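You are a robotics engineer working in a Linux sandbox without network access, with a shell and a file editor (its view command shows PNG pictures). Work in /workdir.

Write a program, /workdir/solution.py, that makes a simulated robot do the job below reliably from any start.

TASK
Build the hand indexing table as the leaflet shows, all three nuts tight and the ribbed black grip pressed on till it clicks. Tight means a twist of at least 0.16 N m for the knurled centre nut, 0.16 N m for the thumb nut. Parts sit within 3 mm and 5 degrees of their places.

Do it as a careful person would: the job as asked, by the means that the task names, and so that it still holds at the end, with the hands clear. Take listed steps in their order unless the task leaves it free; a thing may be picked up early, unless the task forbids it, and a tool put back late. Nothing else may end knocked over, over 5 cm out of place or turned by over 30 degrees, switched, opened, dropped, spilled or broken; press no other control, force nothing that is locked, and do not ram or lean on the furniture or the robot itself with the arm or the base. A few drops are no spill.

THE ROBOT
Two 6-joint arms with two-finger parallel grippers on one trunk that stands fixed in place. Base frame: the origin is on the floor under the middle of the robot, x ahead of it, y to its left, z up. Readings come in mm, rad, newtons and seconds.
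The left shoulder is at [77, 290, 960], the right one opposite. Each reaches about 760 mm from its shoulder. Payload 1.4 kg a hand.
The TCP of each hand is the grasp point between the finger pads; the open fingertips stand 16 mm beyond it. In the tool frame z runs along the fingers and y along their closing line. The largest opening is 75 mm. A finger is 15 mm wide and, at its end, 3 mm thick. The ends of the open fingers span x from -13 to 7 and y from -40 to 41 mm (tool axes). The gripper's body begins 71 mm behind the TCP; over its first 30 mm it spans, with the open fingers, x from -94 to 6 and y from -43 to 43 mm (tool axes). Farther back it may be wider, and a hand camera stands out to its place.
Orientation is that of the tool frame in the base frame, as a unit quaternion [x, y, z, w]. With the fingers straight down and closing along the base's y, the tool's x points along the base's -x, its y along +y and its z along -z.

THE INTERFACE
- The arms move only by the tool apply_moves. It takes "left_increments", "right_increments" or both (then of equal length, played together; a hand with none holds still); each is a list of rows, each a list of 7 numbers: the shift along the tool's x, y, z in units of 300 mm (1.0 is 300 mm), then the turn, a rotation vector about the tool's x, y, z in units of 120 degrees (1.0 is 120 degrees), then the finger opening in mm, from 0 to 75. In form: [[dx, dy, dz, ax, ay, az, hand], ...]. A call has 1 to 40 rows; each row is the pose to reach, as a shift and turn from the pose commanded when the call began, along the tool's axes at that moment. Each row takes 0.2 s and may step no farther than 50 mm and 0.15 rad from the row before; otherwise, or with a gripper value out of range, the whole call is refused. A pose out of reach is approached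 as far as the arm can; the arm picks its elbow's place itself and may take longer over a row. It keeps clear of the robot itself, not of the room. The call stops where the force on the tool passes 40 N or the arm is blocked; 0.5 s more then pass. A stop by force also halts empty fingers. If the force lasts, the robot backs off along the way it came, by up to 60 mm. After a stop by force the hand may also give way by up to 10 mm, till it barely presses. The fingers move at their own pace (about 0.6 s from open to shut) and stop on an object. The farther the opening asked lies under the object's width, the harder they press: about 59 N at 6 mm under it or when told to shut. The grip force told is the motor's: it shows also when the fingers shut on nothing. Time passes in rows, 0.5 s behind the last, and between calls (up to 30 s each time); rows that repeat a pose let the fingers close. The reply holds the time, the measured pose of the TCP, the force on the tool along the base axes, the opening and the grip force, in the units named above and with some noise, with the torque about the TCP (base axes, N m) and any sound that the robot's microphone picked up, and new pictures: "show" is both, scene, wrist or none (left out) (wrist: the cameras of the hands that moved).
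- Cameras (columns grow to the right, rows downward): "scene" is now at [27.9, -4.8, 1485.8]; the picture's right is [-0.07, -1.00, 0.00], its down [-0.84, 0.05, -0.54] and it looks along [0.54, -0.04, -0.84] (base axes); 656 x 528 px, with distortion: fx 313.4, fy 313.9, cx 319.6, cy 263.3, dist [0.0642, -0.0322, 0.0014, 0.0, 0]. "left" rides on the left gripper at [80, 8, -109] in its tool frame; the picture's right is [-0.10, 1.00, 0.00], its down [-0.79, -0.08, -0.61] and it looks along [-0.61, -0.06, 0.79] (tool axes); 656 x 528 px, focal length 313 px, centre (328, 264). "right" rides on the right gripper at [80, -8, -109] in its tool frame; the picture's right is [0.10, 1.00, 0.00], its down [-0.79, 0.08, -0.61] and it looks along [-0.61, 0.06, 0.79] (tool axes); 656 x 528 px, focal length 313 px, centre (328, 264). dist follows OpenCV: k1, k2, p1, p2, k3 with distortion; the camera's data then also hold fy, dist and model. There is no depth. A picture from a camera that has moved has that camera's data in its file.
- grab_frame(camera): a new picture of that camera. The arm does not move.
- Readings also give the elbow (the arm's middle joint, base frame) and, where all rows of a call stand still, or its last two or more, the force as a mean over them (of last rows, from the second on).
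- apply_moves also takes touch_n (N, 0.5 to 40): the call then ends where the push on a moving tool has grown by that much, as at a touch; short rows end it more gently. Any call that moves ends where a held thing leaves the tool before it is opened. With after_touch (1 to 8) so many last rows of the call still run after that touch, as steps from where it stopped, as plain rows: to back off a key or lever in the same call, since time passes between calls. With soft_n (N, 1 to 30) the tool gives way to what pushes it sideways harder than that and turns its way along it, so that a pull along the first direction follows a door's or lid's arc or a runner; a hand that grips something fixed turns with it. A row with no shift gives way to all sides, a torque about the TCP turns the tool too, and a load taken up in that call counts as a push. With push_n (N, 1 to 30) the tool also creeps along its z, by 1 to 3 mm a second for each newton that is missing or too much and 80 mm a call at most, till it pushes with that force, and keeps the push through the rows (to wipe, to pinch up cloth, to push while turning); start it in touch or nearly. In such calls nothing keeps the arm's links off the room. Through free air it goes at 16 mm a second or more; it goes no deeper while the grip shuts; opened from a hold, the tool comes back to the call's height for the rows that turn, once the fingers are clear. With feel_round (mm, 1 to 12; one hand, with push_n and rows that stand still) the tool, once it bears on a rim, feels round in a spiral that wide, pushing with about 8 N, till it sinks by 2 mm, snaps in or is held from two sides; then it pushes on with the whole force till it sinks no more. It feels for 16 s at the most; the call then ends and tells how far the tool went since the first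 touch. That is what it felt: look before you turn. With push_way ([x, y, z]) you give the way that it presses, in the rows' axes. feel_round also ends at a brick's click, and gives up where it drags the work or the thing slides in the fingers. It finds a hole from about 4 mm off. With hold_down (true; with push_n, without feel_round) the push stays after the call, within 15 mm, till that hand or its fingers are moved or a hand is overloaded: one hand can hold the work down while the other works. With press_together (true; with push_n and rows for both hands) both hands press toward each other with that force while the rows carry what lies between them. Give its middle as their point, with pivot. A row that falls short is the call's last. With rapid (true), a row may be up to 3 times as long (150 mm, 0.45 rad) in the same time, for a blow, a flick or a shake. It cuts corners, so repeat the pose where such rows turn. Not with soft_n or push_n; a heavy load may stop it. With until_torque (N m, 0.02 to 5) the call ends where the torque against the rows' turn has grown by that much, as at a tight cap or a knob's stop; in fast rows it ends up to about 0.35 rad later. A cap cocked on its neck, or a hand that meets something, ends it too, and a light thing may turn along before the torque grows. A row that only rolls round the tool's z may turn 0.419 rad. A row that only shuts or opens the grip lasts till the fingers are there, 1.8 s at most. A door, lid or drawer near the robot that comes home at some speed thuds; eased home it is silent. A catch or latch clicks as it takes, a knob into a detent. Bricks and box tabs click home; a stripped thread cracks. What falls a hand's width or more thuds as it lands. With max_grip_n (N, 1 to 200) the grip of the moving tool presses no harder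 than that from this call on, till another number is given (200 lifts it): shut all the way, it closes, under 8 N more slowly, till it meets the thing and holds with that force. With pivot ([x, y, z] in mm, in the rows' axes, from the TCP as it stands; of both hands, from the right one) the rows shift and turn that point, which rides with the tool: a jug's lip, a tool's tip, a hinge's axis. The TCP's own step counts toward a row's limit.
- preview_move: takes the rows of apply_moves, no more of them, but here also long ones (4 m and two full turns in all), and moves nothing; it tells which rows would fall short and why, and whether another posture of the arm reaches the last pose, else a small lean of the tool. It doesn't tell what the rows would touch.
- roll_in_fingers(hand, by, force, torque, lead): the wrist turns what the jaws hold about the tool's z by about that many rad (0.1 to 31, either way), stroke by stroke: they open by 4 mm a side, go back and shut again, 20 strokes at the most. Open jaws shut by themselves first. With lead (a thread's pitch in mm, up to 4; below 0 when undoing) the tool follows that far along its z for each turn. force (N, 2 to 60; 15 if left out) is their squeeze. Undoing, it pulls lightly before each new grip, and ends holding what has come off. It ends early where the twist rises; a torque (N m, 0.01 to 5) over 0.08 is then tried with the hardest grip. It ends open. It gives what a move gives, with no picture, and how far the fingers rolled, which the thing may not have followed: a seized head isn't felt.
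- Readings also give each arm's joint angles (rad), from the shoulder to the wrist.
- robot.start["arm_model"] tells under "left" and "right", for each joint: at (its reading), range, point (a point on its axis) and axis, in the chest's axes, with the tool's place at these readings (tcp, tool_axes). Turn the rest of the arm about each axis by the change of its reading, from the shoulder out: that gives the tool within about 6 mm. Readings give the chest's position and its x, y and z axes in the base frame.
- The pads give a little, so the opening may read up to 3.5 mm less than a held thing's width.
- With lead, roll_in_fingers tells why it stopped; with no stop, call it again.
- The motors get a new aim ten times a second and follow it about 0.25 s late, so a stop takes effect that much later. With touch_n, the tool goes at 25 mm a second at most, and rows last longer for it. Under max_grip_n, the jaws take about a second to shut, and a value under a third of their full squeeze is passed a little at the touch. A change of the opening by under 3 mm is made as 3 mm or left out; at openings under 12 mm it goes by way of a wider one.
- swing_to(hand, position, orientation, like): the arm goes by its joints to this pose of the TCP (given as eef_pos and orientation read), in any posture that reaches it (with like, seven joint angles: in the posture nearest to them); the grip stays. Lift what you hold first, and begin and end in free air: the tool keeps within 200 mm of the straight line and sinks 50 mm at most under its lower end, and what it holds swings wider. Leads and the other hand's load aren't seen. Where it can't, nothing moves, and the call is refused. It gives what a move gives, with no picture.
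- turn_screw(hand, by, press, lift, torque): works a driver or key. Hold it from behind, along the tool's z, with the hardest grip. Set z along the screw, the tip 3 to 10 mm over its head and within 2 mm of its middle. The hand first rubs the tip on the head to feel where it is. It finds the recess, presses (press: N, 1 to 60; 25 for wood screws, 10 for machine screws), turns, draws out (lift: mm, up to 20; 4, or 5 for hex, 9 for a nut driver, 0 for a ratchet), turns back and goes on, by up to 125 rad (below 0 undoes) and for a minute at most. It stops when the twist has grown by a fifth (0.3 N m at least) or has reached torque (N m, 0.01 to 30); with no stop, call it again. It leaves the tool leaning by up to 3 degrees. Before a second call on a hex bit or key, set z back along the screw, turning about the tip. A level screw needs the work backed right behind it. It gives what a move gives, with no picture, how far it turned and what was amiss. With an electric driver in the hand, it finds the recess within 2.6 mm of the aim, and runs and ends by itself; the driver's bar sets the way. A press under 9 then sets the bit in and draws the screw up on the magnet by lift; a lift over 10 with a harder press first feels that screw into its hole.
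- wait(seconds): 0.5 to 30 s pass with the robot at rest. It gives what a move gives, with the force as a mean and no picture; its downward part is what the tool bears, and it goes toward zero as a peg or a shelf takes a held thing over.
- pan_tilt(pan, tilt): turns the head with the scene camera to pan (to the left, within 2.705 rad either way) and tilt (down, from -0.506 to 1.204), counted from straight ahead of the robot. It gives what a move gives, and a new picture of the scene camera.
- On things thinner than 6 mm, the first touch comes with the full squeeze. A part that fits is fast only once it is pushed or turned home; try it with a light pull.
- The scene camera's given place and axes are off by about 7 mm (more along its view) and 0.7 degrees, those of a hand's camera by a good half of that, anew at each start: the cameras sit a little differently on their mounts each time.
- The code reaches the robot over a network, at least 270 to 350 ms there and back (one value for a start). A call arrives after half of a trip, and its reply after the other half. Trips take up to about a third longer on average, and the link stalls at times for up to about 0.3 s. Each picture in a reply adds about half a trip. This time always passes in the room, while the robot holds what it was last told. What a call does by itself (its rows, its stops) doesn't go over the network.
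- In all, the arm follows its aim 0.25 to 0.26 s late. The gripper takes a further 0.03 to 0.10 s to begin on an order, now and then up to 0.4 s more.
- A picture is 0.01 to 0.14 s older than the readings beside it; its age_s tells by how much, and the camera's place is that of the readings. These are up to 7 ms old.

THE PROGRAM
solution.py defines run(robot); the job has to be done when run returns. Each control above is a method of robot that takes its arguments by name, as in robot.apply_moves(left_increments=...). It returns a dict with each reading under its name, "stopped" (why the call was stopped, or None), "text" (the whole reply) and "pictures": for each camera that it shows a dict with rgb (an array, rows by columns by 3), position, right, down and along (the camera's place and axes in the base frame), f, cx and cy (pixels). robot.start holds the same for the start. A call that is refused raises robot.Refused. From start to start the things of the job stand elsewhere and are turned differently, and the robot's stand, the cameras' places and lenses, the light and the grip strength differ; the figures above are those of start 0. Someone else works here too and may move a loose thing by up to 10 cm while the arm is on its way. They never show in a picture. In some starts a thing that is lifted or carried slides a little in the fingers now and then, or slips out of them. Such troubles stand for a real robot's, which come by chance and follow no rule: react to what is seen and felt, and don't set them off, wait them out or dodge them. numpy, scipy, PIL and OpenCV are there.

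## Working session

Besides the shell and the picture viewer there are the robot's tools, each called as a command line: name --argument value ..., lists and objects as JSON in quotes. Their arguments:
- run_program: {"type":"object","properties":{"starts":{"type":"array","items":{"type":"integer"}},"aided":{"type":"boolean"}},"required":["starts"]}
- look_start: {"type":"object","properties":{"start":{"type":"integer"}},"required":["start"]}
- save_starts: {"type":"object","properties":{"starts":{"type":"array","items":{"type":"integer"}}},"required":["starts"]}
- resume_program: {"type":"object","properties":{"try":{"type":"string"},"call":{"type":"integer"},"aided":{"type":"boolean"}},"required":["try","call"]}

Start 0 reads:
time: 0.0
left_eef_pos: [309.2, 126.3, 996.8]
left_orientation: [0.003, 1.0, 0.002, 0.001]
left_wrist_force: [0.3, 0.5, -1.3]
left_wrist_torque: [0.01, 0.02, 0.01]
left_gripper_width: 75.0
left_grasp_force: 0.1
left_joint angles: [0.538, 0.267, 0.0, 1.454, 1.421, 1.576, 0.532]
left_elbow: [137.0, 253.9, 1215.1]
right_eef_pos: [255.3, -467.0, 995.5]
right_orientation: [0.001, 1.0, -0.008, 0.001]
right_wrist_force: [0.1, 0.0, 0.3]
right_wrist_torque: [0.0, 0.0, -0.02]
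right_gripper_width: 75.0
right_grasp_force: 0.0
right_joint angles: [-0.602, 0.066, 0.0, 1.695, 1.37, 1.583, -0.6]
right_elbow: [90.9, -321.0, 1223.2]
chest position: [-0.1, 0.0, 960.1]
chest axes: [[1.0, 0.0, 0.0], [0.0, 1.0, 0.0], [0.0, 0.0, 1.0]]
head pan, tilt: [-0.065, 1.002]
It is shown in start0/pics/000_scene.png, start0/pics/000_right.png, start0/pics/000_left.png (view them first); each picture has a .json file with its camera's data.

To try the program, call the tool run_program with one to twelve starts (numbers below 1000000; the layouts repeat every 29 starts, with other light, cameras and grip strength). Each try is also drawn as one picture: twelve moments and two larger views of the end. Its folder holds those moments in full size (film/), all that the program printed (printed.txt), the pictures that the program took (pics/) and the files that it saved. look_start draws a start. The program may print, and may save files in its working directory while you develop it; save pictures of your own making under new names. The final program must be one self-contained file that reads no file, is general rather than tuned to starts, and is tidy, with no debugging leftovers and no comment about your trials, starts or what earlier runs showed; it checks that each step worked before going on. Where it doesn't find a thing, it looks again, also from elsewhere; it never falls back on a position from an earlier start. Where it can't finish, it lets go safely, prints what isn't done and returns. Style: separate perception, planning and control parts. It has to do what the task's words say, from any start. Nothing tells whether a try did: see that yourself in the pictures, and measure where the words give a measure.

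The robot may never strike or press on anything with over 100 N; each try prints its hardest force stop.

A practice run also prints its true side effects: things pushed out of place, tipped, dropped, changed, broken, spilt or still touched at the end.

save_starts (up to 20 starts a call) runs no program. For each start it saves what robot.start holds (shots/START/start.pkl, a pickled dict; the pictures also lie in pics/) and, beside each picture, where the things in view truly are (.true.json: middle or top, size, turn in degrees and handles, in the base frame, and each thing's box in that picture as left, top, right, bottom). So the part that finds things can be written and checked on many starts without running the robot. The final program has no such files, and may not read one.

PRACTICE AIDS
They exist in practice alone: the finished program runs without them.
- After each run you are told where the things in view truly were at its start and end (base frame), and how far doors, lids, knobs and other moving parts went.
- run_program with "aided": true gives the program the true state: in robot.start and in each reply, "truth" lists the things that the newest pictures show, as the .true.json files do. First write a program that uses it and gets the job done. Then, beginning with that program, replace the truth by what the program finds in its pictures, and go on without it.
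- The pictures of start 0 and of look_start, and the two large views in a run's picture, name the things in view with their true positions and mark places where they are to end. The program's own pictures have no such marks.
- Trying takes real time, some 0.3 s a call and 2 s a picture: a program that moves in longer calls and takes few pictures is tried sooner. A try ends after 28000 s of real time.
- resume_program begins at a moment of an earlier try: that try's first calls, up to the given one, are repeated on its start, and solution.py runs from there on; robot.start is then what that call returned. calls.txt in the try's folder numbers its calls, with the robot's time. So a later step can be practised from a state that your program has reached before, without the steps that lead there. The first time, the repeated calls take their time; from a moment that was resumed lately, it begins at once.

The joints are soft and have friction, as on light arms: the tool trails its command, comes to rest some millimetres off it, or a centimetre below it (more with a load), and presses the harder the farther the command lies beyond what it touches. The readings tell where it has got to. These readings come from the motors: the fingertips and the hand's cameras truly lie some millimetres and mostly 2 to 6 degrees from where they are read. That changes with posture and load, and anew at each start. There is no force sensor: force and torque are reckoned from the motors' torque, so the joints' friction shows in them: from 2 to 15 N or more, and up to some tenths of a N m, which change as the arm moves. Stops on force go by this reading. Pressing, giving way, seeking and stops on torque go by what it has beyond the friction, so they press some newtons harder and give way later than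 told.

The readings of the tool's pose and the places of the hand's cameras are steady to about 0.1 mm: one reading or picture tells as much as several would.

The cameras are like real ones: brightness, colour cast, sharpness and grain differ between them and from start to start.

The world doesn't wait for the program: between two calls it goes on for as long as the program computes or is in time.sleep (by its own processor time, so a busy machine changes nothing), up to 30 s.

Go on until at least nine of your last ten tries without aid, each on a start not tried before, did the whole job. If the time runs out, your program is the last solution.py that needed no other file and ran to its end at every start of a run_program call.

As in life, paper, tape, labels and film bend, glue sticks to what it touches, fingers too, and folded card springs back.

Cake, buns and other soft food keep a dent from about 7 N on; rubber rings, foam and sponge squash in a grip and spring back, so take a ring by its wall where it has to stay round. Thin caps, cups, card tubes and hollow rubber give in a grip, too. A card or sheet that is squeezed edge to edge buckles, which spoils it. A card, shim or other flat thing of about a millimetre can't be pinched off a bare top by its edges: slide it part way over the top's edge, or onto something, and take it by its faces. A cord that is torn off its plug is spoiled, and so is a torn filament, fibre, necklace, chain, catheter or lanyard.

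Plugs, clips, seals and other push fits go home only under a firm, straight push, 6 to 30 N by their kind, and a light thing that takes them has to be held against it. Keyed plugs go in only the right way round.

```bash
cd /workdir; ls -laR . | head -50; cat start0/pics/*.json; nproc; free -g; python3 -c "import cv2, scipy, numpy; print(cv2.__version__, scipy.__version__, numpy.__version__)"; pip list 2>/dev/null
```

```text
.:
total 16
drwxr-xr-x  4 agent agent 4096 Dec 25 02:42 .
drwxr-xr-x 22 root  root  4096 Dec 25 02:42 ..
drwxr-xr-x  2 agent agent 4096 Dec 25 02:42 pics
drwxr-xr-x  3 agent agent 4096 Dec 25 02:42 start0

./pics:
total 8
drwxr-xr-x 2 agent agent 4096 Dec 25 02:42 .
drwxr-xr-x 4 agent agent 4096 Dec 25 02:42 ..

./start0:
total 12
drwxr-xr-x 3 agent agent 4096 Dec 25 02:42 .
drwxr-xr-x 4 agent agent 4096 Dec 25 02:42 ..
drwxr-xr-x 2 agent agent 4096 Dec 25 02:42 pics

./start0/pics:
total 1472
drwxr-xr-x 2 agent agent   4096 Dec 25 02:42 .
drwxr-xr-x 3 agent agent   4096 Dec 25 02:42 ..
-rw-r--r-- 1 agent agent    195 Jan  1  1970 000_left.json
-rw-r--r-- 1 agent agent 516148 Jan  1  1970 000_left.png
-rw-r--r-- 1 agent agent    197 Jan  1  1970 000_right.json
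-rw-r--r-- 1 agent agent 508500 Jan  1  1970 000_right.png
-rw-r--r-- 1 agent agent    270 Jan  1  1970 000_scene.json
-rw-r--r-- 1 agent agent 452512 Jan  1  1970 000_scene.png
{"position": [229.3, 134.1, 1106.5], "right": [0.1024, 0.9947, 0.0034], "down": [0.7847, -0.083, 0.6144], "along": [0.6114, -0.0603, -0.789], "f": 313.4, "cx": 328.0, "cy": 264.0, "age_s": 0.109}{"position": [175.2, -472.6, 1105.4], "right": [-0.0963, 0.9952, -0.0167], "down": [0.786, 0.0862, 0.6122], "along": [0.6108, 0.0458, -0.7905], "f": 313.4, "cx": 328.0, "cy": 264.0, "age_s": 0.104}{"position": [27.9, -4.8, 1485.8], "right": [-0.0651, -0.9979, 0.0], "down": [-0.8403, 0.0548, -0.5393], "along": [0.5381, -0.0351, -0.8421], "f": 313.4, "cx": 319.6, "cy": 263.3, "fy": 313.9, "dist": [0.0642, -0.0322, 0.0014, 0.0, 0], "model": "radial", "age_s": 0.093}2
               total        used        free      shared  buff/cache   available
Mem:               3           0           3           0           0           3
Swap:              0           0           0
4.12.0 1.16.1 2.3.5
```

View /workdir/start0/pics/000_scene.png

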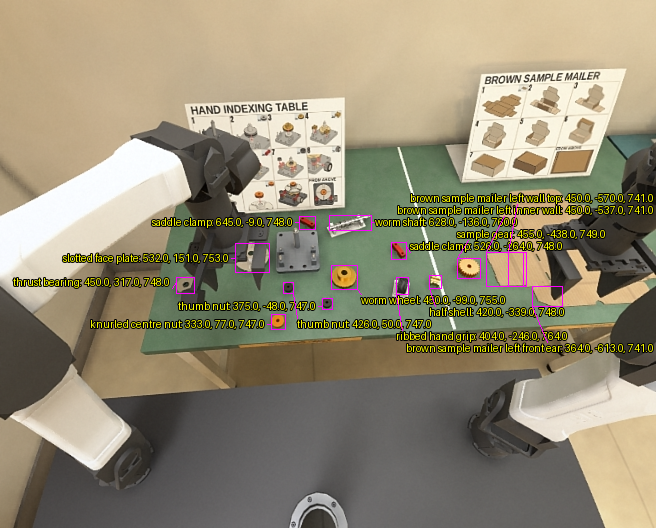

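View /workdir/start0/pics/000_right.png

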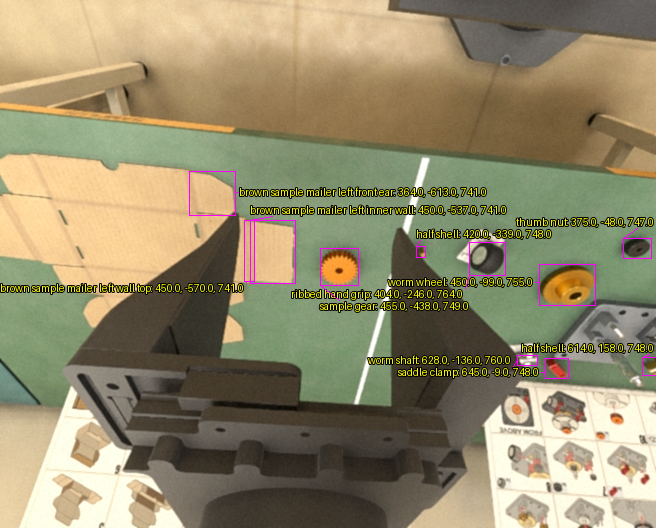

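View /workdir/start0/pics/000_left.png

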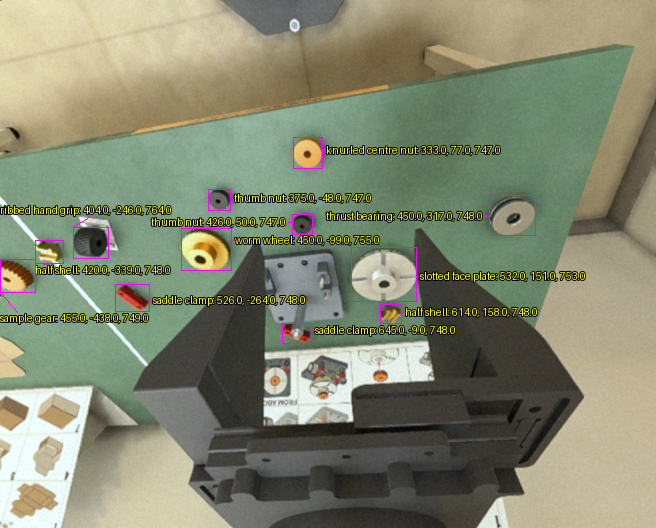

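save_starts --starts '[0,1,2,3,4,5,6,7,8,9,10,11,12,13,14,15,16,17,18,19]'

```text
shots/0: start.pkl, pics/000_scene.true.json, pics/000_right.true.json, pics/000_left.true.json
shots/1: start.pkl, pics/000_scene.true.json, pics/000_right.true.json, pics/000_left.true.json
shots/2: start.pkl, pics/000_scene.true.json, pics/000_right.true.json, pics/000_left.true.json
shots/3: start.pkl, pics/000_scene.true.json, pics/000_right.true.json, pics/000_left.true.json
shots/4: start.pkl, pics/000_scene.true.json, pics/000_right.true.json, pics/000_left.true.json
shots/5: start.pkl, pics/000_scene.true.json, pics/000_right.true.json, pics/000_left.true.json
shots/6: start.pkl, pics/000_scene.true.json, pics/000_right.true.json, pics/000_left.true.json
shots/7: start.pkl, pics/000_scene.true.json, pics/000_right.true.json, pics/000_left.true.json
shots/8: start.pkl, pics/000_scene.true.json, pics/000_right.true.json, pics/000_left.true.json
shots/9: start.pkl, pics/000_scene.true.json, pics/000_right.true.json, pics/000_left.true.json
shots/10: start.pkl, pics/000_scene.true.json, pics/000_right.true.json, pics/000_left.true.json
shots/11: start.pkl, pics/000_scene.true.json, pics/000_right.true.json, pics/000_left.true.json
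shots/12: start.pkl, pics/000_scene.true.json, pics/000_right.true.json, pics/000_left.true.json
shots/13: start.pkl, pics/000_scene.true.json, pics/000_right.true.json, pics/000_left.true.json
shots/14: start.pkl, pics/000_scene.true.json, pics/000_right.true.json, pics/000_left.true.json
shots/15: start.pkl, pics/000_scene.true.json, pics/000_right.true.json, pics/000_left.true.json
shots/16: start.pkl, pics/000_scene.true.json, pics/000_right.true.json, pics/000_left.true.json
shots/17: start.pkl, pics/000_scene.true.json, pics/000_right.true.json, pics/000_left.true.json
shots/18: start.pkl, pics/000_scene.true.json, pics/000_right.true.json, pics/000_left.true.json
shots/19: start.pkl, pics/000_scene.true.json, pics/000_right.true.json, pics/000_left.true.json
```

save_starts --starts '[20,21,22,23,24,25,26,27,28]'

```text
shots/20: start.pkl, pics/000_scene.true.json, pics/000_right.true.json, pics/000_left.true.json
shots/21: start.pkl, pics/000_scene.true.json, pics/000_right.true.json, pics/000_left.true.json
shots/22: start.pkl, pics/000_scene.true.json, pics/000_right.true.json, pics/000_left.true.json
shots/23: start.pkl, pics/000_scene.true.json, pics/000_right.true.json, pics/000_left.true.json
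shots/24: start.pkl, pics/000_scene.true.json, pics/000_right.true.json, pics/000_left.true.json
shots/25: start.pkl, pics/000_scene.true.json, pics/000_right.true.json, pics/000_left.true.json
shots/26: start.pkl, pics/000_scene.true.json, pics/000_right.true.json, pics/000_left.true.json
shots/27: start.pkl, pics/000_scene.true.json, pics/000_right.true.json, pics/000_left.true.json
shots/28: start.pkl, pics/000_scene.true.json, pics/000_right.true.json, pics/000_left.true.json
```

```bash
cd /workdir; ls -R shots/0; cat shots/0/pics/000_scene.true.json; python3 -c "
import pickle
d=pickle.load(open('shots/0/start.pkl','rb'))
for k,v in d.items():
    if k=='pictures':
        for c,p in v.items(): print(c,{a:(b.shape if a=='rgb' else b) for a,b in p.items()})
    else: print(k,v)
"
```

```text
shots/0:
pics
start.pkl

shots/0/pics:
000_left.json
000_left.png
000_left.true.json
000_right.json
000_right.png
000_right.true.json
000_scene.json
000_scene.png
000_scene.true.json
{"time_s": 0.0, "things": [{"name": "thrust bearing", "centre": [450.0, 317.0, 748.0], "size": [46.0, 46.0, 17.0], "yaw": -53.0, "tilt": 0, "foot_top_z": [740.0, 757.0], "box": [176, 277, 194, 293]}, {"name": "worm wheel", "centre": [450.0, -99.0, 755.0], "size": [65.0, 65.0, 30.0], "yaw": -153.0, "tilt": 0, "foot_top_z": [740.0, 770.0], "box": [331, 265, 357, 289]}, {"name": "slotted face plate", "centre": [532.0, 151.0, 753.0], "size": [94.0, 94.0, 26.0], "yaw": -3.0, "tilt": 0, "foot_top_z": [740.0, 766.0], "box": [235, 243, 269, 272]}, {"name": "worm shaft", "centre": [628.0, -136.0, 760.0], "size": [20.0, 20.0, 132.0], "yaw": 20.0, "tilt": 90, "foot_top_z": [750.0, 770.0], "box": [329, 215, 371, 230]}, {"name": "half shell", "centre": [614.0, 158.0, 748.0], "size": [23.0, 26.0, 16.0], "yaw":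 -32.0, "tilt": 0, "foot_top_z": [740.0, 756.0]}, {"name": "saddle clamp", "centre": [526.0, -264.0, 748.0], "size": [14.0, 48.0, 16.0], "yaw": 113.0, "tilt": 0, "foot_top_z": [740.0, 756.0], "box": [391, 242, 406, 259]}, {"name": "half shell", "centre": [420.0, -339.0, 748.0], "size": [23.0, 26.0, 16.0], "yaw": -113.0, "tilt": 0, "foot_top_z": [740.0, 756.0], "box": [429, 275, 441, 288]}, {"name": "saddle clamp", "centre": [645.0, -9.0, 748.0], "size": [14.0, 48.0, 16.0], "yaw": 142.0, "tilt": 0, "foot_top_z": [740.0, 756.0], "box": [299, 216, 315, 229]}, {"name": "thumb nut", "centre": [375.0, -48.0, 747.0], "size": [24.0, 24.0, 14.0], "yaw": 79.0, "tilt": 0, "foot_top_z": [740.0, 754.0], "box": [322, 298, 332, 309]}, {"name": "thumb nut", "centre": [426.0, 50.0, 747.0], "size": [24.0, 24.0, 14.0], "yaw": -36.0, "tilt": 0, "foot_top_z": [740.0, 754.0], "box": [283, 282, 293, 293]}, {"name": "knurled centre nut", "centre": [333.0, 77.0, 747.0], "size": [31.0, 31.0, 14.0], "yaw": -59.0, "tilt": 0, "foot_top_z": [740.0, 754.0], "box": [271, 314, 285, 329]}, {"name": "ribbed hand grip", "centre": [404.0, -246.0, 764.0], "size": [40.0, 40.0, 22.0], "yaw": -108.0, "tilt": 87, "foot_top_z": [743.0, 784.0], "box": [396, 277, 408, 294]}, {"name": "brown sample mailer left front ear", "centre": [364.0, -613.0, 741.0], "handles": [[368.0, -594.0, 741.0]], "moves": "turns", "axis": [1.0, 0.0, 0.0], "pivot": [362.0, -638.0, 741.0], "now": -0.0, "shut_open": [90.0, 0.0], "box": [532, 286, 562, 306]}, {"name": "sample gear", "centre": [455.0, -438.0, 749.0], "size": [52.0, 52.0, 18.0], "yaw": -90.0, "tilt": 0, "foot_top_z": [740.0, 758.0], "box": [457, 258, 480, 278]}, {"name": "brown sample mailer left inner wall", "centre": [450.0, -537.0, 741.0], "handles": [[450.0, -515.0, 741.0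]], "moves": "turns", "axis": [1.0, 0.0, 0.0], "pivot": [450.0, -567.0, 741.0], "now": 0.0, "shut_open": [90.0, 0.0], "box": [486, 252, 523, 286]}, {"name": "brown sample mailer left wall top", "centre": [450.0, -570.0, 741.0], "moves": "turns", "axis": [1.0, 0.0, 0.0], "pivot": [450.0, -574.0, 741.0], "now": 0.0, "shut_open": [90.0, 0.0], "box": [508, 252, 526, 286]}]}stopped None
text time: 0.0
left_eef_pos: [309.2, 126.3, 996.8]
left_orientation: [0.003, 1.0, 0.002, 0.001]
left_wrist_force: [0.3, 0.5, -1.3]
left_wrist_torque: [0.01, 0.02, 0.01]
left_gripper_width: 75.0
left_grasp_force: 0.1
left_joint angles: [0.538, 0.267, 0.0, 1.454, 1.421, 1.576, 0.532]
left_elbow: [137.0, 253.9, 1215.1]
right_eef_pos: [255.3, -467.0, 995.5]
right_orientation: [0.001, 1.0, -0.008, 0.001]
right_wrist_force: [0.1, 0.0, 0.3]
right_wrist_torque: [0.0, 0.0, -0.02]
right_gripper_width: 75.0
right_grasp_force: 0.0
right_joint angles: [-0.602, 0.066, 0.0, 1.695, 1.37, 1.583, -0.6]
right_elbow: [90.9, -321.0, 1223.2]
chest position: [-0.1, 0.0, 960.1]
chest axes: [[1.0, 0.0, 0.0], [0.0, 1.0, 0.0], [0.0, 0.0, 1.0]]
head pan, tilt: [-0.065, 1.002]
time 0.0
left_eef_pos [309.2, 126.3, 996.8]
left_orientation [0.003, 1.0, 0.002, 0.001]
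left_wrist_force [0.3, 0.5, -1.3]
left_wrist_torque [0.01, 0.02, 0.01]
left_gripper_width 75.0
left_grasp_force 0.1
left_joint angles [0.538, 0.267, 0.0, 1.454, 1.421, 1.576, 0.532]
left_elbow [137.0, 253.9, 1215.1]
right_eef_pos [255.3, -467.0, 995.5]
right_orientation [0.001, 1.0, -0.008, 0.001]
right_wrist_force [0.1, 0.0, 0.3]
right_wrist_torque [0.0, 0.0, -0.02]
right_gripper_width 75.0
right_grasp_force 0.0
right_joint angles [-0.602, 0.066, 0.0, 1.695, 1.37, 1.583, -0.6]
right_elbow [90.9, -321.0, 1223.2]
chest position [-0.1, 0.0, 960.1]
chest axes [[1.0, 0.0, 0.0], [0.0, 1.0, 0.0], [0.0, 0.0, 1.0]]
head pan, tilt [-0.065, 1.002]
scene {'position': array([  27.9,   -4.8, 1485.8]), 'right': array([-0.0651, -0.9979,  0.    ]), 'down': array([-0.8403,  0.0548, -0.5393]), 'along': array([ 0.5381, -0.0351, -0.8421]), 'f': 313.4, 'cx': 319.6, 'cy': 263.3, 'fy': 313.9, 'dist': array([ 0.0642, -0.0322,  0.0014,  0.    ,  0.    ]), 'model': 'radial', 'age_s': 0.093, 'rgb': (528, 656, 3)}
right {'position': array([ 175.2, -472.6, 1105.4]), 'right': array([-0.0963,  0.9952, -0.0167]), 'down': array([0.786 , 0.0862, 0.6122]), 'along': array([ 0.6108,  0.0458, -0.7905]), 'f': 313.4, 'cx': 328.0, 'cy': 264.0, 'age_s': 0.104, 'rgb': (528, 656, 3)}
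left {'position': array([ 229.3,  134.1, 1106.5]), 'right': array([0.1024, 0.9947, 0.0034]), 'down': array([ 0.7847, -0.083 ,  0.6144]), 'along': array([ 0.6114, -0.0603, -0.789 ]), 'f': 313.4, 'cx': 328.0, 'cy': 264.0, 'age_s': 0.109, 'rgb': (528, 656, 3)}
arm_model {'left': {'at': [0.53756, 0.26704, 0.0, 1.45438, 1.42052, 1.57586, 0.53233], 'range': [[-2.58309, 3.01942], [-1.53589, 2.05949], [0.0, 0.0], [0.03491, 3.05433], [-1.53589, 1.53589], [0.03491, 3.10669], [-2.05949, 2.05949]], 'point': [[60.0, 300.0, -40.9], [77.2, 289.7, 0.0], [77.2, 289.7, 0.0], [137.0, 254.1, 254.6], [352.8, 125.4, 277.2], [386.7, 105.2, 203.2], [352.9, 125.6, 167.9]], 'axis': [[0.0, 0.0, -1.0], [0.5121, 0.8589, 0.0], [0.0, 0.0, 0.0], [0.5121, 0.8589, 0.0], [0.5121, 0.8589, 0.0], [0.8589, -0.5121, -0.0003], [-0.0023, -0.0044, 1.0]], 'slides': [False, False, False, False, False, False, False], 'tcp': [309.2, 126.4, 36.8], 'tool_axes': [[-1.0, 0.0053, -0.0023], [0.0053, 1.0, 0.0044], [0.0023, 0.0044, -1.0]]}, 'right': {'at': [-0.60231, 0.06702, 0.0, 1.69541, 1.36991, 1.58266, -0.60074], 'range': [[-2.58309, 3.01942], [-1.53589, 2.05949], [0.0, 0.0], [0.03491, 3.05433], [-1.53589, 1.53589], [0.03491, 3.10669], [-2.05949, 2.05949]], 'point': [[60.0, -300.0, -40.9], [76.5, -311.3, 0.0], [76.5, -311.3, 0.0], [91.1, -321.3, 263.4], [298.6, -464.1, 275.7], [331.7, -486.9, 202.0], [299.2, -465.0, 166.4]], 'axis': [[0.0, 0.0, 1.0], [0.5666, 0.824, 0.0], [0.0, 0.0, 0.0], [0.5666, 0.824, 0.0], [0.5666, 0.824, 0.0], [-0.824, 0.5666, -0.0093], [0.0009, -0.0151, -0.9999]], 'slides': [False, False, False, False, False, False, False], 'tcp': [255.4, -466.9, 35.4], 'tool_axes': [[-1.0, 0.0017, -0.001], [0.0017, 0.9999, -0.0151], [0.0009, -0.0151, -0.9999]]}}
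```

```bash
cd /workdir; python3 -c "
import cv2, numpy as np
ims=[cv2.imread(f'shots/{i}/pics/000_scene.png') for i in range(29)]
for k in range(0,29,6):
    l=ims[k:k+6]
    while len(l)<6: l.append(np.zeros_like(l[0]))
    cv2.imwrite(f'pics/m{k}.png',np.vstack([np.hstack(l[:3]),np.hstack(l[3:])]))
"
python3 - <<E
import json,pickle
for i in range(29):
    d=pickle.load(open(f'/workdir/shots/{i}/start.pkl','rb'))
    T={}
    for c in ['scene','left','right']:
        for t in json.load(open(f'/workdir/shots/{i}/pics/000_{c}.true.json'))['things']:
            T[(t['name'],tuple(t['centre']) if 'centre' in t else None)]=t
    print(i,d['left_eef_pos'],d['right_eef_pos'],d['head pan, tilt'],d['chest position'])
    for k,t in sorted(T.items()):
        if 'mailer' in k[0]: continue
        print('    ',k[0],t.get('centre'),t.get('yaw'),t.get('tilt'))
E
```

```text
0 [309.2, 126.3, 996.8] [255.3, -467.0, 995.5] [-0.065, 1.002] [-0.1, 0.0, 960.1]
     half shell [420.0, -339.0, 748.0] -113.0 0
     half shell [614.0, 158.0, 748.0] -32.0 0
     knurled centre nut [333.0, 77.0, 747.0] -59.0 0
     ribbed hand grip [404.0, -246.0, 764.0] -108.0 87
     saddle clamp [526.0, -264.0, 748.0] 113.0 0
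     saddle clamp [645.0, -9.0, 748.0] 142.0 0
     sample gear [455.0, -438.0, 749.0] -90.0 0
     slotted face plate [532.0, 151.0, 753.0] -3.0 0
     thrust bearing [450.0, 317.0, 748.0] -53.0 0
     thumb nut [375.0, -48.0, 747.0] 79.0 0
     thumb nut [426.0, 50.0, 747.0] -36.0 0
     worm shaft [628.0, -136.0, 760.0] 20.0 90
     worm wheel [450.0, -99.0, 755.0] -153.0 0
1 [311.2, 119.4, 997.4] [311.7, -121.9, 997.4] [-0.04, 1.087] [0.1, -0.1, 960.0]
     half shell [348.0, -231.0, 748.0] 173.0 0
     half shell [532.0, 135.0, 748.0] 7.0 0
     hand table leaflet [727.0, 47.0, 873.0] -95.0 0
     knob holder [415.0, -332.0, 744.0] -110.0 0
     knurled centre nut [296.0, -191.0, 747.0] 86.0 0
     ribbed hand grip [416.0, -331.0, 764.0] -110.0 87
     saddle clamp [536.0, 77.0, 748.0] 54.0 0
     saddle clamp [631.0, -267.0, 748.0] -96.0 0
     sample gear [355.0, -488.0, 749.0] -90.0 0
     slotted face plate [362.0, 237.0, 753.0] -163.0 0
     thrust bearing [374.0, 125.0, 748.0] -33.0 0
     thumb nut [312.0, -367.0, 747.0] 25.0 0
     thumb nut [525.0, -50.0, 747.0] 118.0 0
     worm holder [429.0, -195.0, 751.0] -95.0 0
     worm shaft [428.0, -205.0, 760.0] -2.0 90
     worm wheel [278.0, -12.0, 755.0] -58.0 0
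2 [288.8, 165.6, 1027.7] [260.9, -82.1, 996.8] [0.19, 1.051] [0.0, 0.2, 960.1]
     half shell [332.0, -183.0, 748.0] 87.0 0
     half shell [593.0, 33.0, 748.0] -178.0 0
     knob holder [503.0, -193.0, 744.0] -78.0 0
     knurled centre nut [365.0, 387.0, 747.0] 20.0 0
     ribbed hand grip [502.0, -192.0, 764.0] -78.0 87
     saddle clamp [340.0, 237.0, 748.0] -140.0 0
     saddle clamp [558.0, -90.0, 748.0] 172.0 0
     sample gear [355.0, -338.0, 749.0] -90.0 0
     slotted face plate [531.0, 394.0, 753.0] -162.0 0
     thrust bearing [322.0, 98.0, 748.0] 166.0 0
     thumb nut [323.0, -110.0, 747.0] -38.0 0
     thumb nut [538.0, 173.0, 747.0] -80.0 0
     worm holder [449.0, 4.0, 751.0] -89.0 0
     worm shaft [449.0, -6.0, 760.0] 4.0 90
     worm wheel [466.0, 272.0, 755.0] -34.0 0
3 [282.8, 174.5, 996.4] [269.2, -42.9, 997.2] [0.328, 1.112] [-0.1, 0.1, 960.0]
     half shell [251.0, -103.0, 748.0] 118.0 0
     half shell [378.0, -204.0, 748.0] 101.0 0
     knob holder [470.0, -88.0, 744.0] -53.0 0
     knurled centre nut [439.0, 40.0, 747.0] 153.0 0
     ribbed hand grip [469.0, -88.0, 764.0] -53.0 87
     saddle clamp [285.0, 135.0, 748.0] -34.0 0
     saddle clamp [351.0, 245.0, 748.0] 74.0 0
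     sample gear [355.0, -338.0, 749.0] -90.0 0
     slotted face plate [515.0, 369.0, 753.0] -77.0 0
     thrust bearing [381.0, 408.0, 748.0] 166.0 0
     thumb nut [256.0, 56.0, 747.0] 81.0 0
     thumb nut [546.0, -95.0, 747.0] 89.0 0
     worm holder [577.0, 18.0, 751.0] -93.0 0
     worm shaft [577.0, 8.0, 760.0] 0.0 90
     worm wheel [290.0, 348.0, 755.0] 17.0 0
4 [259.4, 81.8, 1019.3] [282.5, -174.4, 996.8] [0.347, 0.93] [-0.0, 0.1, 959.9]
     half shell [472.0, -59.0, 748.0] -17.0 0
     half shell [657.0, -269.0, 748.0] 8.0 0
     knob holder [442.0, -194.0, 744.0] -73.0 0
     knurled centre nut [346.0, 286.0, 747.0] -35.0 0
     ribbed hand grip [442.0, -193.0, 764.0] -73.0 87
     saddle clamp [455.0, 15.0, 748.0] 71.0 0
     saddle clamp [587.0, 223.0, 748.0] 77.0 0
     sample gear [455.0, -338.0, 749.0] -90.0 0
     slotted face plate [478.0, 300.0, 753.0] -57.0 0
     thrust bearing [640.0, 121.0, 748.0] 72.0 0
     thumb nut [545.0, -231.0, 747.0] -158.0 0
     thumb nut [546.0, -144.0, 747.0] 108.0 0
     worm shaft [634.0, -93.0, 760.0] 27.0 90
     worm wheel [331.0, 130.0, 755.0] 137.0 0
5 [318.9, 370.9, 996.6] [272.0, 1.8, 996.7] [0.295, 1.058] [-0.0, -0.1, 959.9]
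     half shell [314.0, 112.0, 748.0] 49.0 0
     half shell [563.0, 151.0, 748.0] -93.0 0
     knob holder [426.0, -53.0, 744.0] -83.0 0
     knurled centre nut [277.0, 273.0, 747.0] -169.0 0
     ribbed hand grip [426.0, -52.0, 764.0] -83.0 87
     saddle clamp [286.0, -19.0, 748.0] 113.0 0
     saddle clamp [450.0, 257.0, 748.0] 36.0 0
     sample gear [355.0, -288.0, 749.0] -90.0 0
     slotted face plate [486.0, 348.0, 753.0] -84.0 0
     thrust bearing [329.0, 490.0, 748.0] -179.0 0
     thumb nut [277.0, -192.0, 747.0] -128.0 0
     thumb nut [364.0, 25.0, 747.0] 98.0 0
     worm holder [544.0, 22.0, 751.0] -79.0 0
     worm shaft [546.0, 13.0, 760.0] 13.0 90
     worm wheel [430.0, 498.0, 755.0] -122.0 0
6 [257.0, 94.7, 1022.4] [261.0, -80.9, 996.9] [0.04, 1.014] [0.0, -0.1, 960.1]
     half shell [632.0, 84.0, 748.0] -34.0 0
     half shell [678.0, -38.0, 748.0] -1.0 0
     knob holder [439.0, -139.0, 744.0] -103.0 0
     knurled centre nut [330.0, 231.0, 747.0] -11.0 0
     ribbed hand grip [440.0, -139.0, 764.0] -103.0 87
     saddle clamp [347.0, 141.0, 748.0] -111.0 0
     saddle clamp [404.0, 50.0, 748.0] -114.0 0
     sample gear [455.0, -388.0, 749.0] -90.0 0
     slotted face plate [531.0, 186.0, 753.0] 168.0 0
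     thrust bearing [384.0, -12.0, 748.0] -23.0 0
     thumb nut [391.0, -293.0, 747.0] -36.0 0
     thumb nut [445.0, 4.0, 747.0] 178.0 0
     worm holder [518.0, -96.0, 751.0] -96.0 0
     worm shaft [517.0, -106.0, 760.0] -3.0 90
     worm wheel [580.0, 349.0, 755.0] 12.0 0
7 [308.5, 130.3, 996.9] [264.2, -457.5, 996.1] [0.105, 0.983] [0.0, 0.1, 959.9]
     half shell [292.0, -230.0, 748.0] 147.0 0
     half shell [669.0, -212.0, 748.0] -17.0 0
     knurled centre nut [275.0, -66.0, 747.0] 127.0 0
     ribbed hand grip [474.0, -267.0, 764.0] -70.0 87
     saddle clamp [255.0, -168.0, 748.0] -10.0 0
     saddle clamp [283.0, 84.0, 748.0] -100.0 0
     sample gear [355.0, -388.0, 749.0] -90.0 0
     slotted face plate [501.0, 206.0, 753.0] 59.0 0
     thrust bearing [261.0, 295.0, 748.0] -104.0 0
     thumb nut [349.0, -142.0, 747.0] -156.0 0
     thumb nut [371.0, -15.0, 747.0] 90.0 0
     worm shaft [426.0, -114.0, 760.0] -29.0 90
     worm wheel [356.0, 234.0, 755.0] -111.0 0
8 [260.9, 81.8, 997.3] [295.0, -157.3, 997.0] [-0.192, 1.063] [-0.1, -0.1, 959.9]
     half shell [324.0, -23.0, 748.0] -30.0 0
     half shell [577.0, 31.0, 748.0] 65.0 0
     knob holder [408.0, -219.0, 744.0] -55.0 0
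     knurled centre nut [585.0, -60.0, 747.0] 76.0 0
     ribbed hand grip [407.0, -218.0, 764.0] -55.0 87
     saddle clamp [345.0, -414.0, 748.0] 41.0 0
     saddle clamp [384.0, 170.0, 748.0] -42.0 0
     sample gear [405.0, -488.0, 749.0] -90.0 0
     slotted face plate [558.0, 153.0, 753.0] -167.0 0
     thrust bearing [394.0, 73.0, 748.0] -180.0 0
     thumb nut [307.0, -98.0, 747.0] -161.0 0
     thumb nut [365.0, -299.0, 747.0] 28.0 0
     worm holder [561.0, -182.0, 751.0] -88.0 0
     worm shaft [562.0, -192.0, 760.0] 5.0 90
     worm wheel [364.0, 265.0, 755.0] 66.0 0
9 [262.9, 72.3, 997.3] [283.4, -176.1, 997.3] [-0.014, 1.08] [-0.1, 0.2, 960.1]
     half shell [336.0, -246.0, 748.0] 131.0 0
     half shell [372.0, 104.0, 748.0] -82.0 0
     knob holder [451.0, -221.0, 744.0] -96.0 0
     knurled centre nut [581.0, 27.0, 747.0] -83.0 0
     ribbed hand grip [451.0, -220.0, 764.0] -96.0 87
     saddle clamp [285.0, -87.0, 748.0] -38.0 0
     saddle clamp [556.0, -339.0, 748.0] 173.0 0
     sample gear [405.0, -388.0, 749.0] -90.0 0
     slotted face plate [512.0, 232.0, 753.0] 31.0 0
     thrust bearing [375.0, -157.0, 748.0] -104.0 0
     thumb nut [347.0, -365.0, 747.0] -137.0 0
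     thumb nut [352.0, 23.0, 747.0] 43.0 0
     worm holder [552.0, -127.0, 751.0] -94.0 0
     worm shaft [552.0, -137.0, 760.0] -1.0 90
     worm wheel [367.0, 318.0, 755.0] 116.0 0
10 [289.6, 423.2, 1020.2] [321.2, -229.2, 997.3] [0.056, 1.0] [-0.1, -0.0, 960.0]
     half shell [482.0, -279.0, 748.0] 67.0 0
     half shell [532.0, -132.0, 748.0] -130.0 0
     knob holder [563.0, -214.0, 744.0] -98.0 0
     knurled centre nut [564.0, 181.0, 747.0] 129.0 0
     ribbed hand grip [563.0, -213.0, 764.0] -98.0 87
     saddle clamp [446.0, -81.0, 748.0] 21.0 0
     saddle clamp [475.0, 121.0, 748.0] 151.0 0
     sample gear [455.0, -438.0, 749.0] -90.0 0
     slotted face plate [519.0, 304.0, 753.0] 62.0 0
     thrust bearing [408.0, 47.0, 748.0] 69.0 0
     thumb nut [393.0, -95.0, 747.0] -175.0 0
     thumb nut [493.0, -70.0, 747.0] -134.0 0
     worm holder [641.0, -198.0, 751.0] -94.0 0
     worm shaft [640.0, -208.0, 760.0] -2.0 90
     worm wheel [649.0, 157.0, 755.0] -143.0 0
11 [312.7, 120.2, 997.0] [304.0, -136.4, 996.7] [0.136, 0.977] [-0.1, -0.0, 960.1]
     half shell [333.0, -67.0, 748.0] 155.0 0
     half shell [527.0, -125.0, 748.0] -101.0 0
     knob holder [418.0, -105.0, 744.0] -56.0 0
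     knurled centre nut [435.0, 386.0, 747.0] 58.0 0
     ribbed hand grip [417.0, -104.0, 764.0] -56.0 87
     saddle clamp [372.0, -191.0, 748.0] 170.0 0
     saddle clamp [640.0, 122.0, 748.0] -136.0 0
     sample gear [455.0, -338.0, 749.0] -90.0 0
     slotted face plate [514.0, 252.0, 753.0] 80.0 0
     thrust bearing [358.0, 63.0, 748.0] 10.0 0
     thumb nut [439.0, -268.0, 747.0] -177.0 0
     thumb nut [444.0, 37.0, 747.0] 179.0 0
     worm holder [575.0, -19.0, 751.0] -97.0 0
     worm shaft [574.0, -29.0, 760.0] -5.0 90
     worm wheel [519.0, 376.0, 755.0] -125.0 0
12 [316.2, 237.7, 996.7] [283.8, -429.9, 995.9] [0.086, 1.075] [0.0, 0.0, 959.9]
     half shell [385.0, 222.0, 748.0] -155.0 0
     half shell [400.0, -177.0, 748.0] -91.0 0
     knurled centre nut [579.0, 286.0, 747.0] -19.0 0
     ribbed hand grip [458.0, -10.0, 764.0] -84.0 87
     saddle clamp [535.0, 2.0, 748.0] -41.0 0
     saddle clamp [761.0, -100.0, 748.0] 66.0 0
     slotted face plate [572.0, 398.0, 753.0] 180.0 0
     thrust bearing [372.0, 303.0, 748.0] -79.0 0
     thumb nut [443.0, 162.0, 747.0] 100.0 0
     thumb nut [528.0, 63.0, 747.0] -60.0 0
     worm shaft [625.0, 6.0, 760.0] 18.0 90
     worm wheel [382.0, 401.0, 755.0] 151.0 0
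13 [297.1, 150.8, 997.0] [261.1, -80.5, 997.2] [0.127, 1.114] [0.0, -0.0, 960.2]
     half shell [227.0, -171.0, 748.0] 50.0 0
     half shell [243.0, -66.0, 748.0] -25.0 0
     knob holder [332.0, -188.0, 744.0] -118.0 0
     knurled centre nut [571.0, 73.0, 747.0] -96.0 0
     ribbed hand grip [332.0, -188.0, 764.0] -118.0 87
     saddle clamp [287.0, 21.0, 748.0] 65.0 0
     saddle clamp [404.0, -166.0, 748.0] -61.0 0
     sample gear [355.0, -338.0, 749.0] -90.0 0
     slotted face plate [476.0, 326.0, 753.0] -154.0 0
     thrust bearing [265.0, 181.0, 748.0] 143.0 0
     thumb nut [315.0, 105.0, 747.0] 71.0 0
     thumb nut [347.0, 158.0, 747.0] 170.0 0
     worm holder [509.0, -103.0, 751.0] -91.0 0
     worm shaft [509.0, -113.0, 760.0] 2.0 90
     worm wheel [331.0, 325.0, 755.0] -144.0 0
14 [269.3, 48.6, 997.3] [322.4, -226.9, 997.0] [0.003, 1.031] [0.1, -0.2, 960.1]
     half shell [398.0, -246.0, 748.0] -37.0 0
     half shell [410.0, -315.0, 748.0] -70.0 0
     knob holder [582.0, -301.0, 744.0] -76.0 0
     knurled centre nut [451.0, 130.0, 747.0] 54.0 0
     ribbed hand grip [582.0, -301.0, 764.0] -76.0 87
     saddle clamp [297.0, -186.0, 748.0] 26.0 0
     saddle clamp [381.0, -164.0, 748.0] -11.0 0
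     sample gear [405.0, -438.0, 749.0] -90.0 0
     slotted face plate [448.0, 263.0, 753.0] -167.0 0
     thrust bearing [283.0, 230.0, 748.0] -64.0 0
     thumb nut [511.0, -290.0, 747.0] -1.0 0
     thumb nut [560.0, -86.0, 747.0] -156.0 0
     worm holder [489.0, -100.0, 751.0] -91.0 0
     worm shaft [489.0, -110.0, 760.0] 2.0 90
     worm wheel [316.0, -5.0, 755.0] -97.0 0
15 [305.5, 133.7, 996.9] [256.9, -464.7, 993.6] [0.061, 1.08] [0.1, 0.1, 960.1]
     half shell [234.0, 171.0, 748.0] -161.0 0
     half shell [463.0, 162.0, 748.0] 56.0 0
     knurled centre nut [478.0, 228.0, 747.0] 98.0 0
     ribbed hand grip [308.0, -165.0, 764.0] -65.0 87
     saddle clamp [302.0, -72.0, 748.0] 18.0 0
     saddle clamp [493.0, -51.0, 748.0] -115.0 0
     sample gear [355.0, -388.0, 749.0] -90.0 0
     slotted face plate [541.0, 359.0, 753.0] 91.0 0
     thrust bearing [560.0, 56.0, 748.0] -112.0 0
     thumb nut [295.0, 61.0, 747.0] -165.0 0
     thumb nut [622.0, -259.0, 747.0] -131.0 0
     worm shaft [415.0, -96.0, 760.0] 23.0 90
     worm wheel [359.0, 160.0, 755.0] -124.0 0
16 [252.5, 102.7, 1030.9] [295.5, -153.7, 996.7] [0.044, 1.072] [-0.1, -0.0, 959.8]
     half shell [268.0, -119.0, 748.0] 2.0 0
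     half shell [345.0, 134.0, 748.0] 179.0 0
     knob holder [399.0, -214.0, 744.0] -116.0 0
     knurled centre nut [336.0, 41.0, 747.0] -4.0 0
     ribbed hand grip [399.0, -214.0, 764.0] -116.0 87
     saddle clamp [455.0, -316.0, 748.0] -126.0 0
     saddle clamp [539.0, -15.0, 748.0] 129.0 0
     sample gear [405.0, -388.0, 749.0] -90.0 0
     slotted face plate [457.0, 224.0, 753.0] -21.0 0
     thrust bearing [602.0, 110.0, 748.0] -173.0 0
     thumb nut [340.0, -40.0, 747.0] -40.0 0
     thumb nut [393.0, 53.0, 747.0] 100.0 0
     worm holder [568.0, -118.0, 751.0] -84.0 0
     worm shaft [569.0, -128.0, 760.0] 8.0 90
     worm wheel [547.0, 349.0, 755.0] 30.0 0
17 [298.4, 147.4, 1025.6] [304.3, -134.1, 996.9] [0.087, 1.105] [0.0, 0.1, 960.1]
     half shell [225.0, 30.0, 748.0] -153.0 0
     half shell [428.0, -123.0, 748.0] -119.0 0
     hand table leaflet [667.0, 112.0, 873.0] -92.0 0
     knob holder [540.0, -264.0, 744.0] -93.0 0
     knurled centre nut [365.0, 98.0, 747.0] 123.0 0
     ribbed hand grip [541.0, -263.0, 764.0] -93.0 87
     saddle clamp [306.0, -306.0, 748.0] 19.0 0
     saddle clamp [439.0, -290.0, 748.0] -49.0 0
     sample gear [355.0, -438.0, 749.0] -90.0 0
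     slotted face plate [436.0, 309.0, 753.0] -122.0 0
     thrust bearing [449.0, 108.0, 748.0] 26.0 0
     thumb nut [240.0, -60.0, 747.0] -111.0 0
     thumb nut [299.0, 23.0, 747.0] -62.0 0
     worm holder [508.0, -143.0, 751.0] -108.0 0
     worm shaft [505.0, -152.0, 760.0] -15.0 90
     worm wheel [307.0, 206.0, 755.0] -14.0 0
18 [257.5, 93.6, 996.7] [263.3, -457.9, 995.1] [0.105, 1.009] [-0.2, -0.2, 960.0]
     half shell [477.0, 115.0, 748.0] -148.0 0
     half shell [601.0, -112.0, 748.0] -158.0 0
     knurled centre nut [556.0, 193.0, 747.0] 14.0 0
     ribbed hand grip [455.0, -293.0, 764.0] -105.0 87
     saddle clamp [395.0, -98.0, 748.0] -18.0 0
     saddle clamp [466.0, -47.0, 748.0] -97.0 0
     sample gear [405.0, -438.0, 749.0] -90.0 0
     slotted face plate [578.0, 327.0, 753.0] -173.0 0
     thrust bearing [356.0, 104.0, 748.0] 73.0 0
     thumb nut [291.0, -105.0, 747.0] 30.0 0
     thumb nut [530.0, -50.0, 747.0] 26.0 0
     worm shaft [452.0, -168.0, 760.0] -7.0 90
     worm wheel [338.0, 238.0, 755.0] -157.0 0
19 [257.4, 89.1, 996.8] [297.6, -153.8, 997.0] [0.082, 1.058] [0.0, 0.1, 960.1]
     half shell [357.0, -129.0, 748.0] 64.0 0
     half shell [461.0, -355.0, 748.0] -36.0 0
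     knob holder [436.0, -235.0, 744.0] -123.0 0
     knurled centre nut [242.0, 171.0, 747.0] -134.0 0
     ribbed hand grip [436.0, -234.0, 764.0] -123.0 87
     saddle clamp [354.0, -8.0, 748.0] -172.0 0
     saddle clamp [594.0, -222.0, 748.0] 151.0 0
     sample gear [355.0, -438.0, 749.0] -90.0 0
     slotted face plate [339.0, 324.0, 753.0] 27.0 0
     thrust bearing [422.0, 201.0, 748.0] 161.0 0
     thumb nut [283.0, -50.0, 747.0] -111.0 0
     thumb nut [476.0, -58.0, 747.0] -72.0 0
     worm holder [580.0, -67.0, 751.0] -89.0 0
     worm shaft [580.0, -77.0, 760.0] 3.0 90
     worm wheel [349.0, 111.0, 755.0] 89.0 0
20 [257.4, 94.3, 996.8] [289.7, -161.5, 996.5] [0.031, 1.068] [0.1, -0.1, 960.0]
     half shell [388.0, -236.0, 748.0] -148.0 0
     half shell [465.0, -235.0, 748.0] -153.0 0
     knob holder [530.0, -232.0, 744.0] -103.0 0
     knurled centre nut [382.0, 163.0, 747.0] 65.0 0
     ribbed hand grip [531.0, -231.0, 764.0] -103.0 87
     saddle clamp [409.0, -81.0, 748.0] 107.0 0
     saddle clamp [485.0, 196.0, 748.0] 160.0 0
     sample gear [405.0, -388.0, 749.0] -90.0 0
     slotted face plate [325.0, 62.0, 753.0] -98.0 0
     thrust bearing [365.0, 280.0, 748.0] -2.0 0
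     thumb nut [410.0, -167.0, 747.0] 81.0 0
     thumb nut [584.0, -149.0, 747.0] -110.0 0
     worm holder [495.0, -45.0, 751.0] -81.0 0
     worm shaft [496.0, -55.0, 760.0] 12.0 90
     worm wheel [563.0, 178.0, 755.0] 18.0 0
21 [306.9, 131.3, 997.0] [299.7, -152.8, 998.7] [0.115, 1.07] [0.1, -0.0, 960.0]
     half shell [316.0, 105.0, 748.0] 127.0 0
     half shell [349.0, 0.0, 748.0] -58.0 0
     knob holder [591.0, -183.0, 744.0] -98.0 0
     knurled centre nut [618.0, 117.0, 747.0] -10.0 0
     ribbed hand grip [592.0, -182.0, 764.0] -98.0 87
     saddle clamp [324.0, -213.0, 748.0] -101.0 0
     saddle clamp [620.0, -17.0, 748.0] 103.0 0
     sample gear [405.0, -338.0, 749.0] -90.0 0
     slotted face plate [304.0, 206.0, 753.0] 144.0 0
     thrust bearing [426.0, -3.0, 748.0] -106.0 0
     thumb nut [342.0, -114.0, 747.0] 118.0 0
     thumb nut [532.0, -243.0, 747.0] 20.0 0
     worm holder [494.0, -22.0, 751.0] -86.0 0
     worm shaft [494.0, -32.0, 760.0] 7.0 90
     worm wheel [533.0, 345.0, 755.0] 118.0 0
22 [298.2, 148.5, 996.7] [310.0, -123.8, 996.9] [0.187, 1.019] [0.2, 0.1, 960.0]
     half shell [437.0, 71.0, 748.0] 125.0 0
     half shell [459.0, 141.0, 748.0] -30.0 0
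     knob holder [595.0, -54.0, 744.0] -55.0 0
     knurled centre nut [494.0, 232.0, 747.0] -55.0 0
     ribbed hand grip [594.0, -53.0, 764.0] -55.0 87
     saddle clamp [325.0, 162.0, 748.0] 161.0 0
     saddle clamp [388.0, 147.0, 748.0] -146.0 0
     sample gear [455.0, -338.0, 749.0] -90.0 0
     slotted face plate [374.0, 320.0, 753.0] -109.0 0
     thrust bearing [513.0, -78.0, 748.0] 91.0 0
     thumb nut [358.0, -162.0, 747.0] -4.0 0
     thumb nut [430.0, -224.0, 747.0] 138.0 0
     worm shaft [715.0, -61.0, 760.0] -4.0 90
     worm wheel [519.0, 321.0, 755.0] 16.0 0
23 [302.7, 142.6, 1022.4] [301.9, -141.1, 996.8] [-0.033, 1.042] [0.1, 0.1, 960.0]
     half shell [446.0, -162.0, 748.0] -155.0 0
     half shell [470.0, 110.0, 748.0] -105.0 0
     knob holder [571.0, -292.0, 744.0] -120.0 0
     knurled centre nut [382.0, -16.0, 747.0] 25.0 0
     ribbed hand grip [572.0, -291.0, 764.0] -120.0 87
     saddle clamp [446.0, 9.0, 748.0] 76.0 0
     saddle clamp [448.0, -58.0, 748.0] 113.0 0
     sample gear [455.0, -438.0, 749.0] -90.0 0
     slotted face plate [597.0, 163.0, 753.0] 135.0 0
     thrust bearing [345.0, 180.0, 748.0] 143.0 0
     thumb nut [476.0, -241.0, 747.0] -159.0 0
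     thumb nut [488.0, 156.0, 747.0] -108.0 0
     worm holder [574.0, -105.0, 751.0] -125.0 0
     worm shaft [568.0, -113.0, 760.0] -32.0 90
     worm wheel [396.0, 285.0, 755.0] -106.0 0
24 [289.0, 168.5, 997.1] [270.4, -68.7, 1018.7] [0.318, 1.087] [0.0, 0.1, 960.1]
     half shell [511.0, -191.0, 748.0] 27.0 0
     half shell [607.0, 149.0, 748.0] -67.0 0
     knob holder [382.0, -43.0, 744.0] -126.0 0
     knurled centre nut [409.0, 315.0, 747.0] 155.0 0
     ribbed hand grip [383.0, -42.0, 764.0] -126.0 87
     saddle clamp [487.0, -67.0, 748.0] 29.0 0
     saddle clamp [624.0, 8.0, 748.0] -173.0 0
     sample gear [405.0, -338.0, 749.0] -90.0 0
     slotted face plate [362.0, 96.0, 753.0] 139.0 0
     thrust bearing [480.0, 239.0, 748.0] -41.0 0
     thumb nut [288.0, -37.0, 747.0] 170.0 0
     thumb nut [312.0, -148.0, 747.0] -133.0 0
     worm holder [549.0, -49.0, 751.0] -95.0 0
     worm shaft [548.0, -59.0, 760.0] -2.0 90
     worm wheel [316.0, 363.0, 755.0] -29.0 0
25 [325.9, 221.8, 996.7] [297.8, -406.5, 994.7] [-0.051, 0.951] [-0.1, 0.0, 959.8]
     half shell [380.0, 261.0, 748.0] 90.0 0
     half shell [399.0, 109.0, 748.0] -77.0 0
     knurled centre nut [456.0, 132.0, 747.0] -16.0 0
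     ribbed hand grip [558.0, -151.0, 764.0] -97.0 87
     saddle clamp [344.0, 79.0, 748.0] 8.0 0
     saddle clamp [490.0, -35.0, 748.0] -75.0 0
     sample gear [455.0, -338.0, 749.0] -90.0 0
     slotted face plate [605.0, 376.0, 753.0] 180.0 0
     thrust bearing [600.0, 248.0, 748.0] 142.0 0
     thumb nut [348.0, 173.0, 747.0] -77.0 0
     thumb nut [463.0, -142.0, 747.0] 134.0 0
     worm shaft [650.0, 11.0, 760.0] -12.0 90
     worm wheel [477.0, 260.0, 755.0] -122.0 0
26 [292.3, 158.3, 996.9] [261.9, -81.0, 996.9] [0.171, 1.126] [-0.0, -0.1, 960.1]
     half shell [304.0, -1.0, 748.0] -158.0 0
     half shell [568.0, -233.0, 748.0] -100.0 0
     knob holder [382.0, -33.0, 744.0] -125.0 0
     knurled centre nut [236.0, 86.0, 747.0] 142.0 0
     ribbed hand grip [382.0, -32.0, 764.0] -125.0 87
     saddle clamp [233.0, -172.0, 748.0] 43.0 0
     saddle clamp [535.0, 178.0, 748.0] -13.0 0
     sample gear [355.0, -288.0, 749.0] -90.0 0
     slotted face plate [449.0, 282.0, 753.0] 156.0 0
     thrust bearing [292.0, 191.0, 748.0] 147.0 0
     thumb nut [314.0, -115.0, 747.0] -32.0 0
     thumb nut [419.0, 100.0, 747.0] -157.0 0
     worm holder [527.0, 20.0, 751.0] -107.0 0
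     worm shaft [524.0, 10.0, 760.0] -14.0 90
     worm wheel [267.0, 297.0, 755.0] 156.0 0
27 [271.5, 34.2, 997.6] [319.9, -230.9, 996.9] [0.096, 1.068] [-0.1, 0.0, 960.0]
     half shell [312.0, -306.0, 748.0] 115.0 0
     half shell [406.0, 34.0, 748.0] -49.0 0
     knob holder [425.0, -313.0, 744.0] -71.0 0
     knurled centre nut [350.0, -76.0, 747.0] -100.0 0
     ribbed hand grip [424.0, -312.0, 764.0] -71.0 87
     saddle clamp [359.0, 103.0, 748.0] -32.0 0
     saddle clamp [442.0, -127.0, 748.0] -72.0 0
     sample gear [405.0, -438.0, 749.0] -90.0 0
     slotted face plate [569.0, 210.0, 753.0] 178.0 0
     thrust bearing [573.0, 116.0, 748.0] 101.0 0
     thumb nut [400.0, -31.0, 747.0] -60.0 0
     thumb nut [600.0, -311.0, 747.0] 15.0 0
     worm holder [556.0, -169.0, 751.0] -99.0 0
     worm shaft [555.0, -179.0, 760.0] -6.0 90
     worm wheel [389.0, 263.0, 755.0] -143.0 0
28 [272.4, 19.7, 999.6] [308.4, -247.5, 1019.9] [-0.148, 1.072] [0.0, -0.1, 960.0]
     half shell [246.0, -177.0, 748.0] -25.0 0
     half shell [372.0, 81.0, 748.0] 26.0 0
     knob holder [562.0, -350.0, 744.0] -123.0 0
     knurled centre nut [244.0, -42.0, 747.0] -175.0 0
     ribbed hand grip [562.0, -349.0, 764.0] -123.0 87
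     saddle clamp [336.0, -350.0, 748.0] -11.0 0
     saddle clamp [385.0, -130.0, 748.0] -178.0 0
     sample gear [355.0, -488.0, 749.0] -90.0 0
     slotted face plate [487.0, 221.0, 753.0] -76.0 0
     thrust bearing [280.0, 88.0, 748.0] 145.0 0
     thumb nut [371.0, -217.0, 747.0] 66.0 0
     thumb nut [454.0, -209.0, 747.0] -68.0 0
     worm holder [600.0, -218.0, 751.0] -125.0 0
     worm shaft [594.0, -226.0, 760.0] -32.0 90
     worm wheel [313.0, 218.0, 755.0] -147.0 0
```

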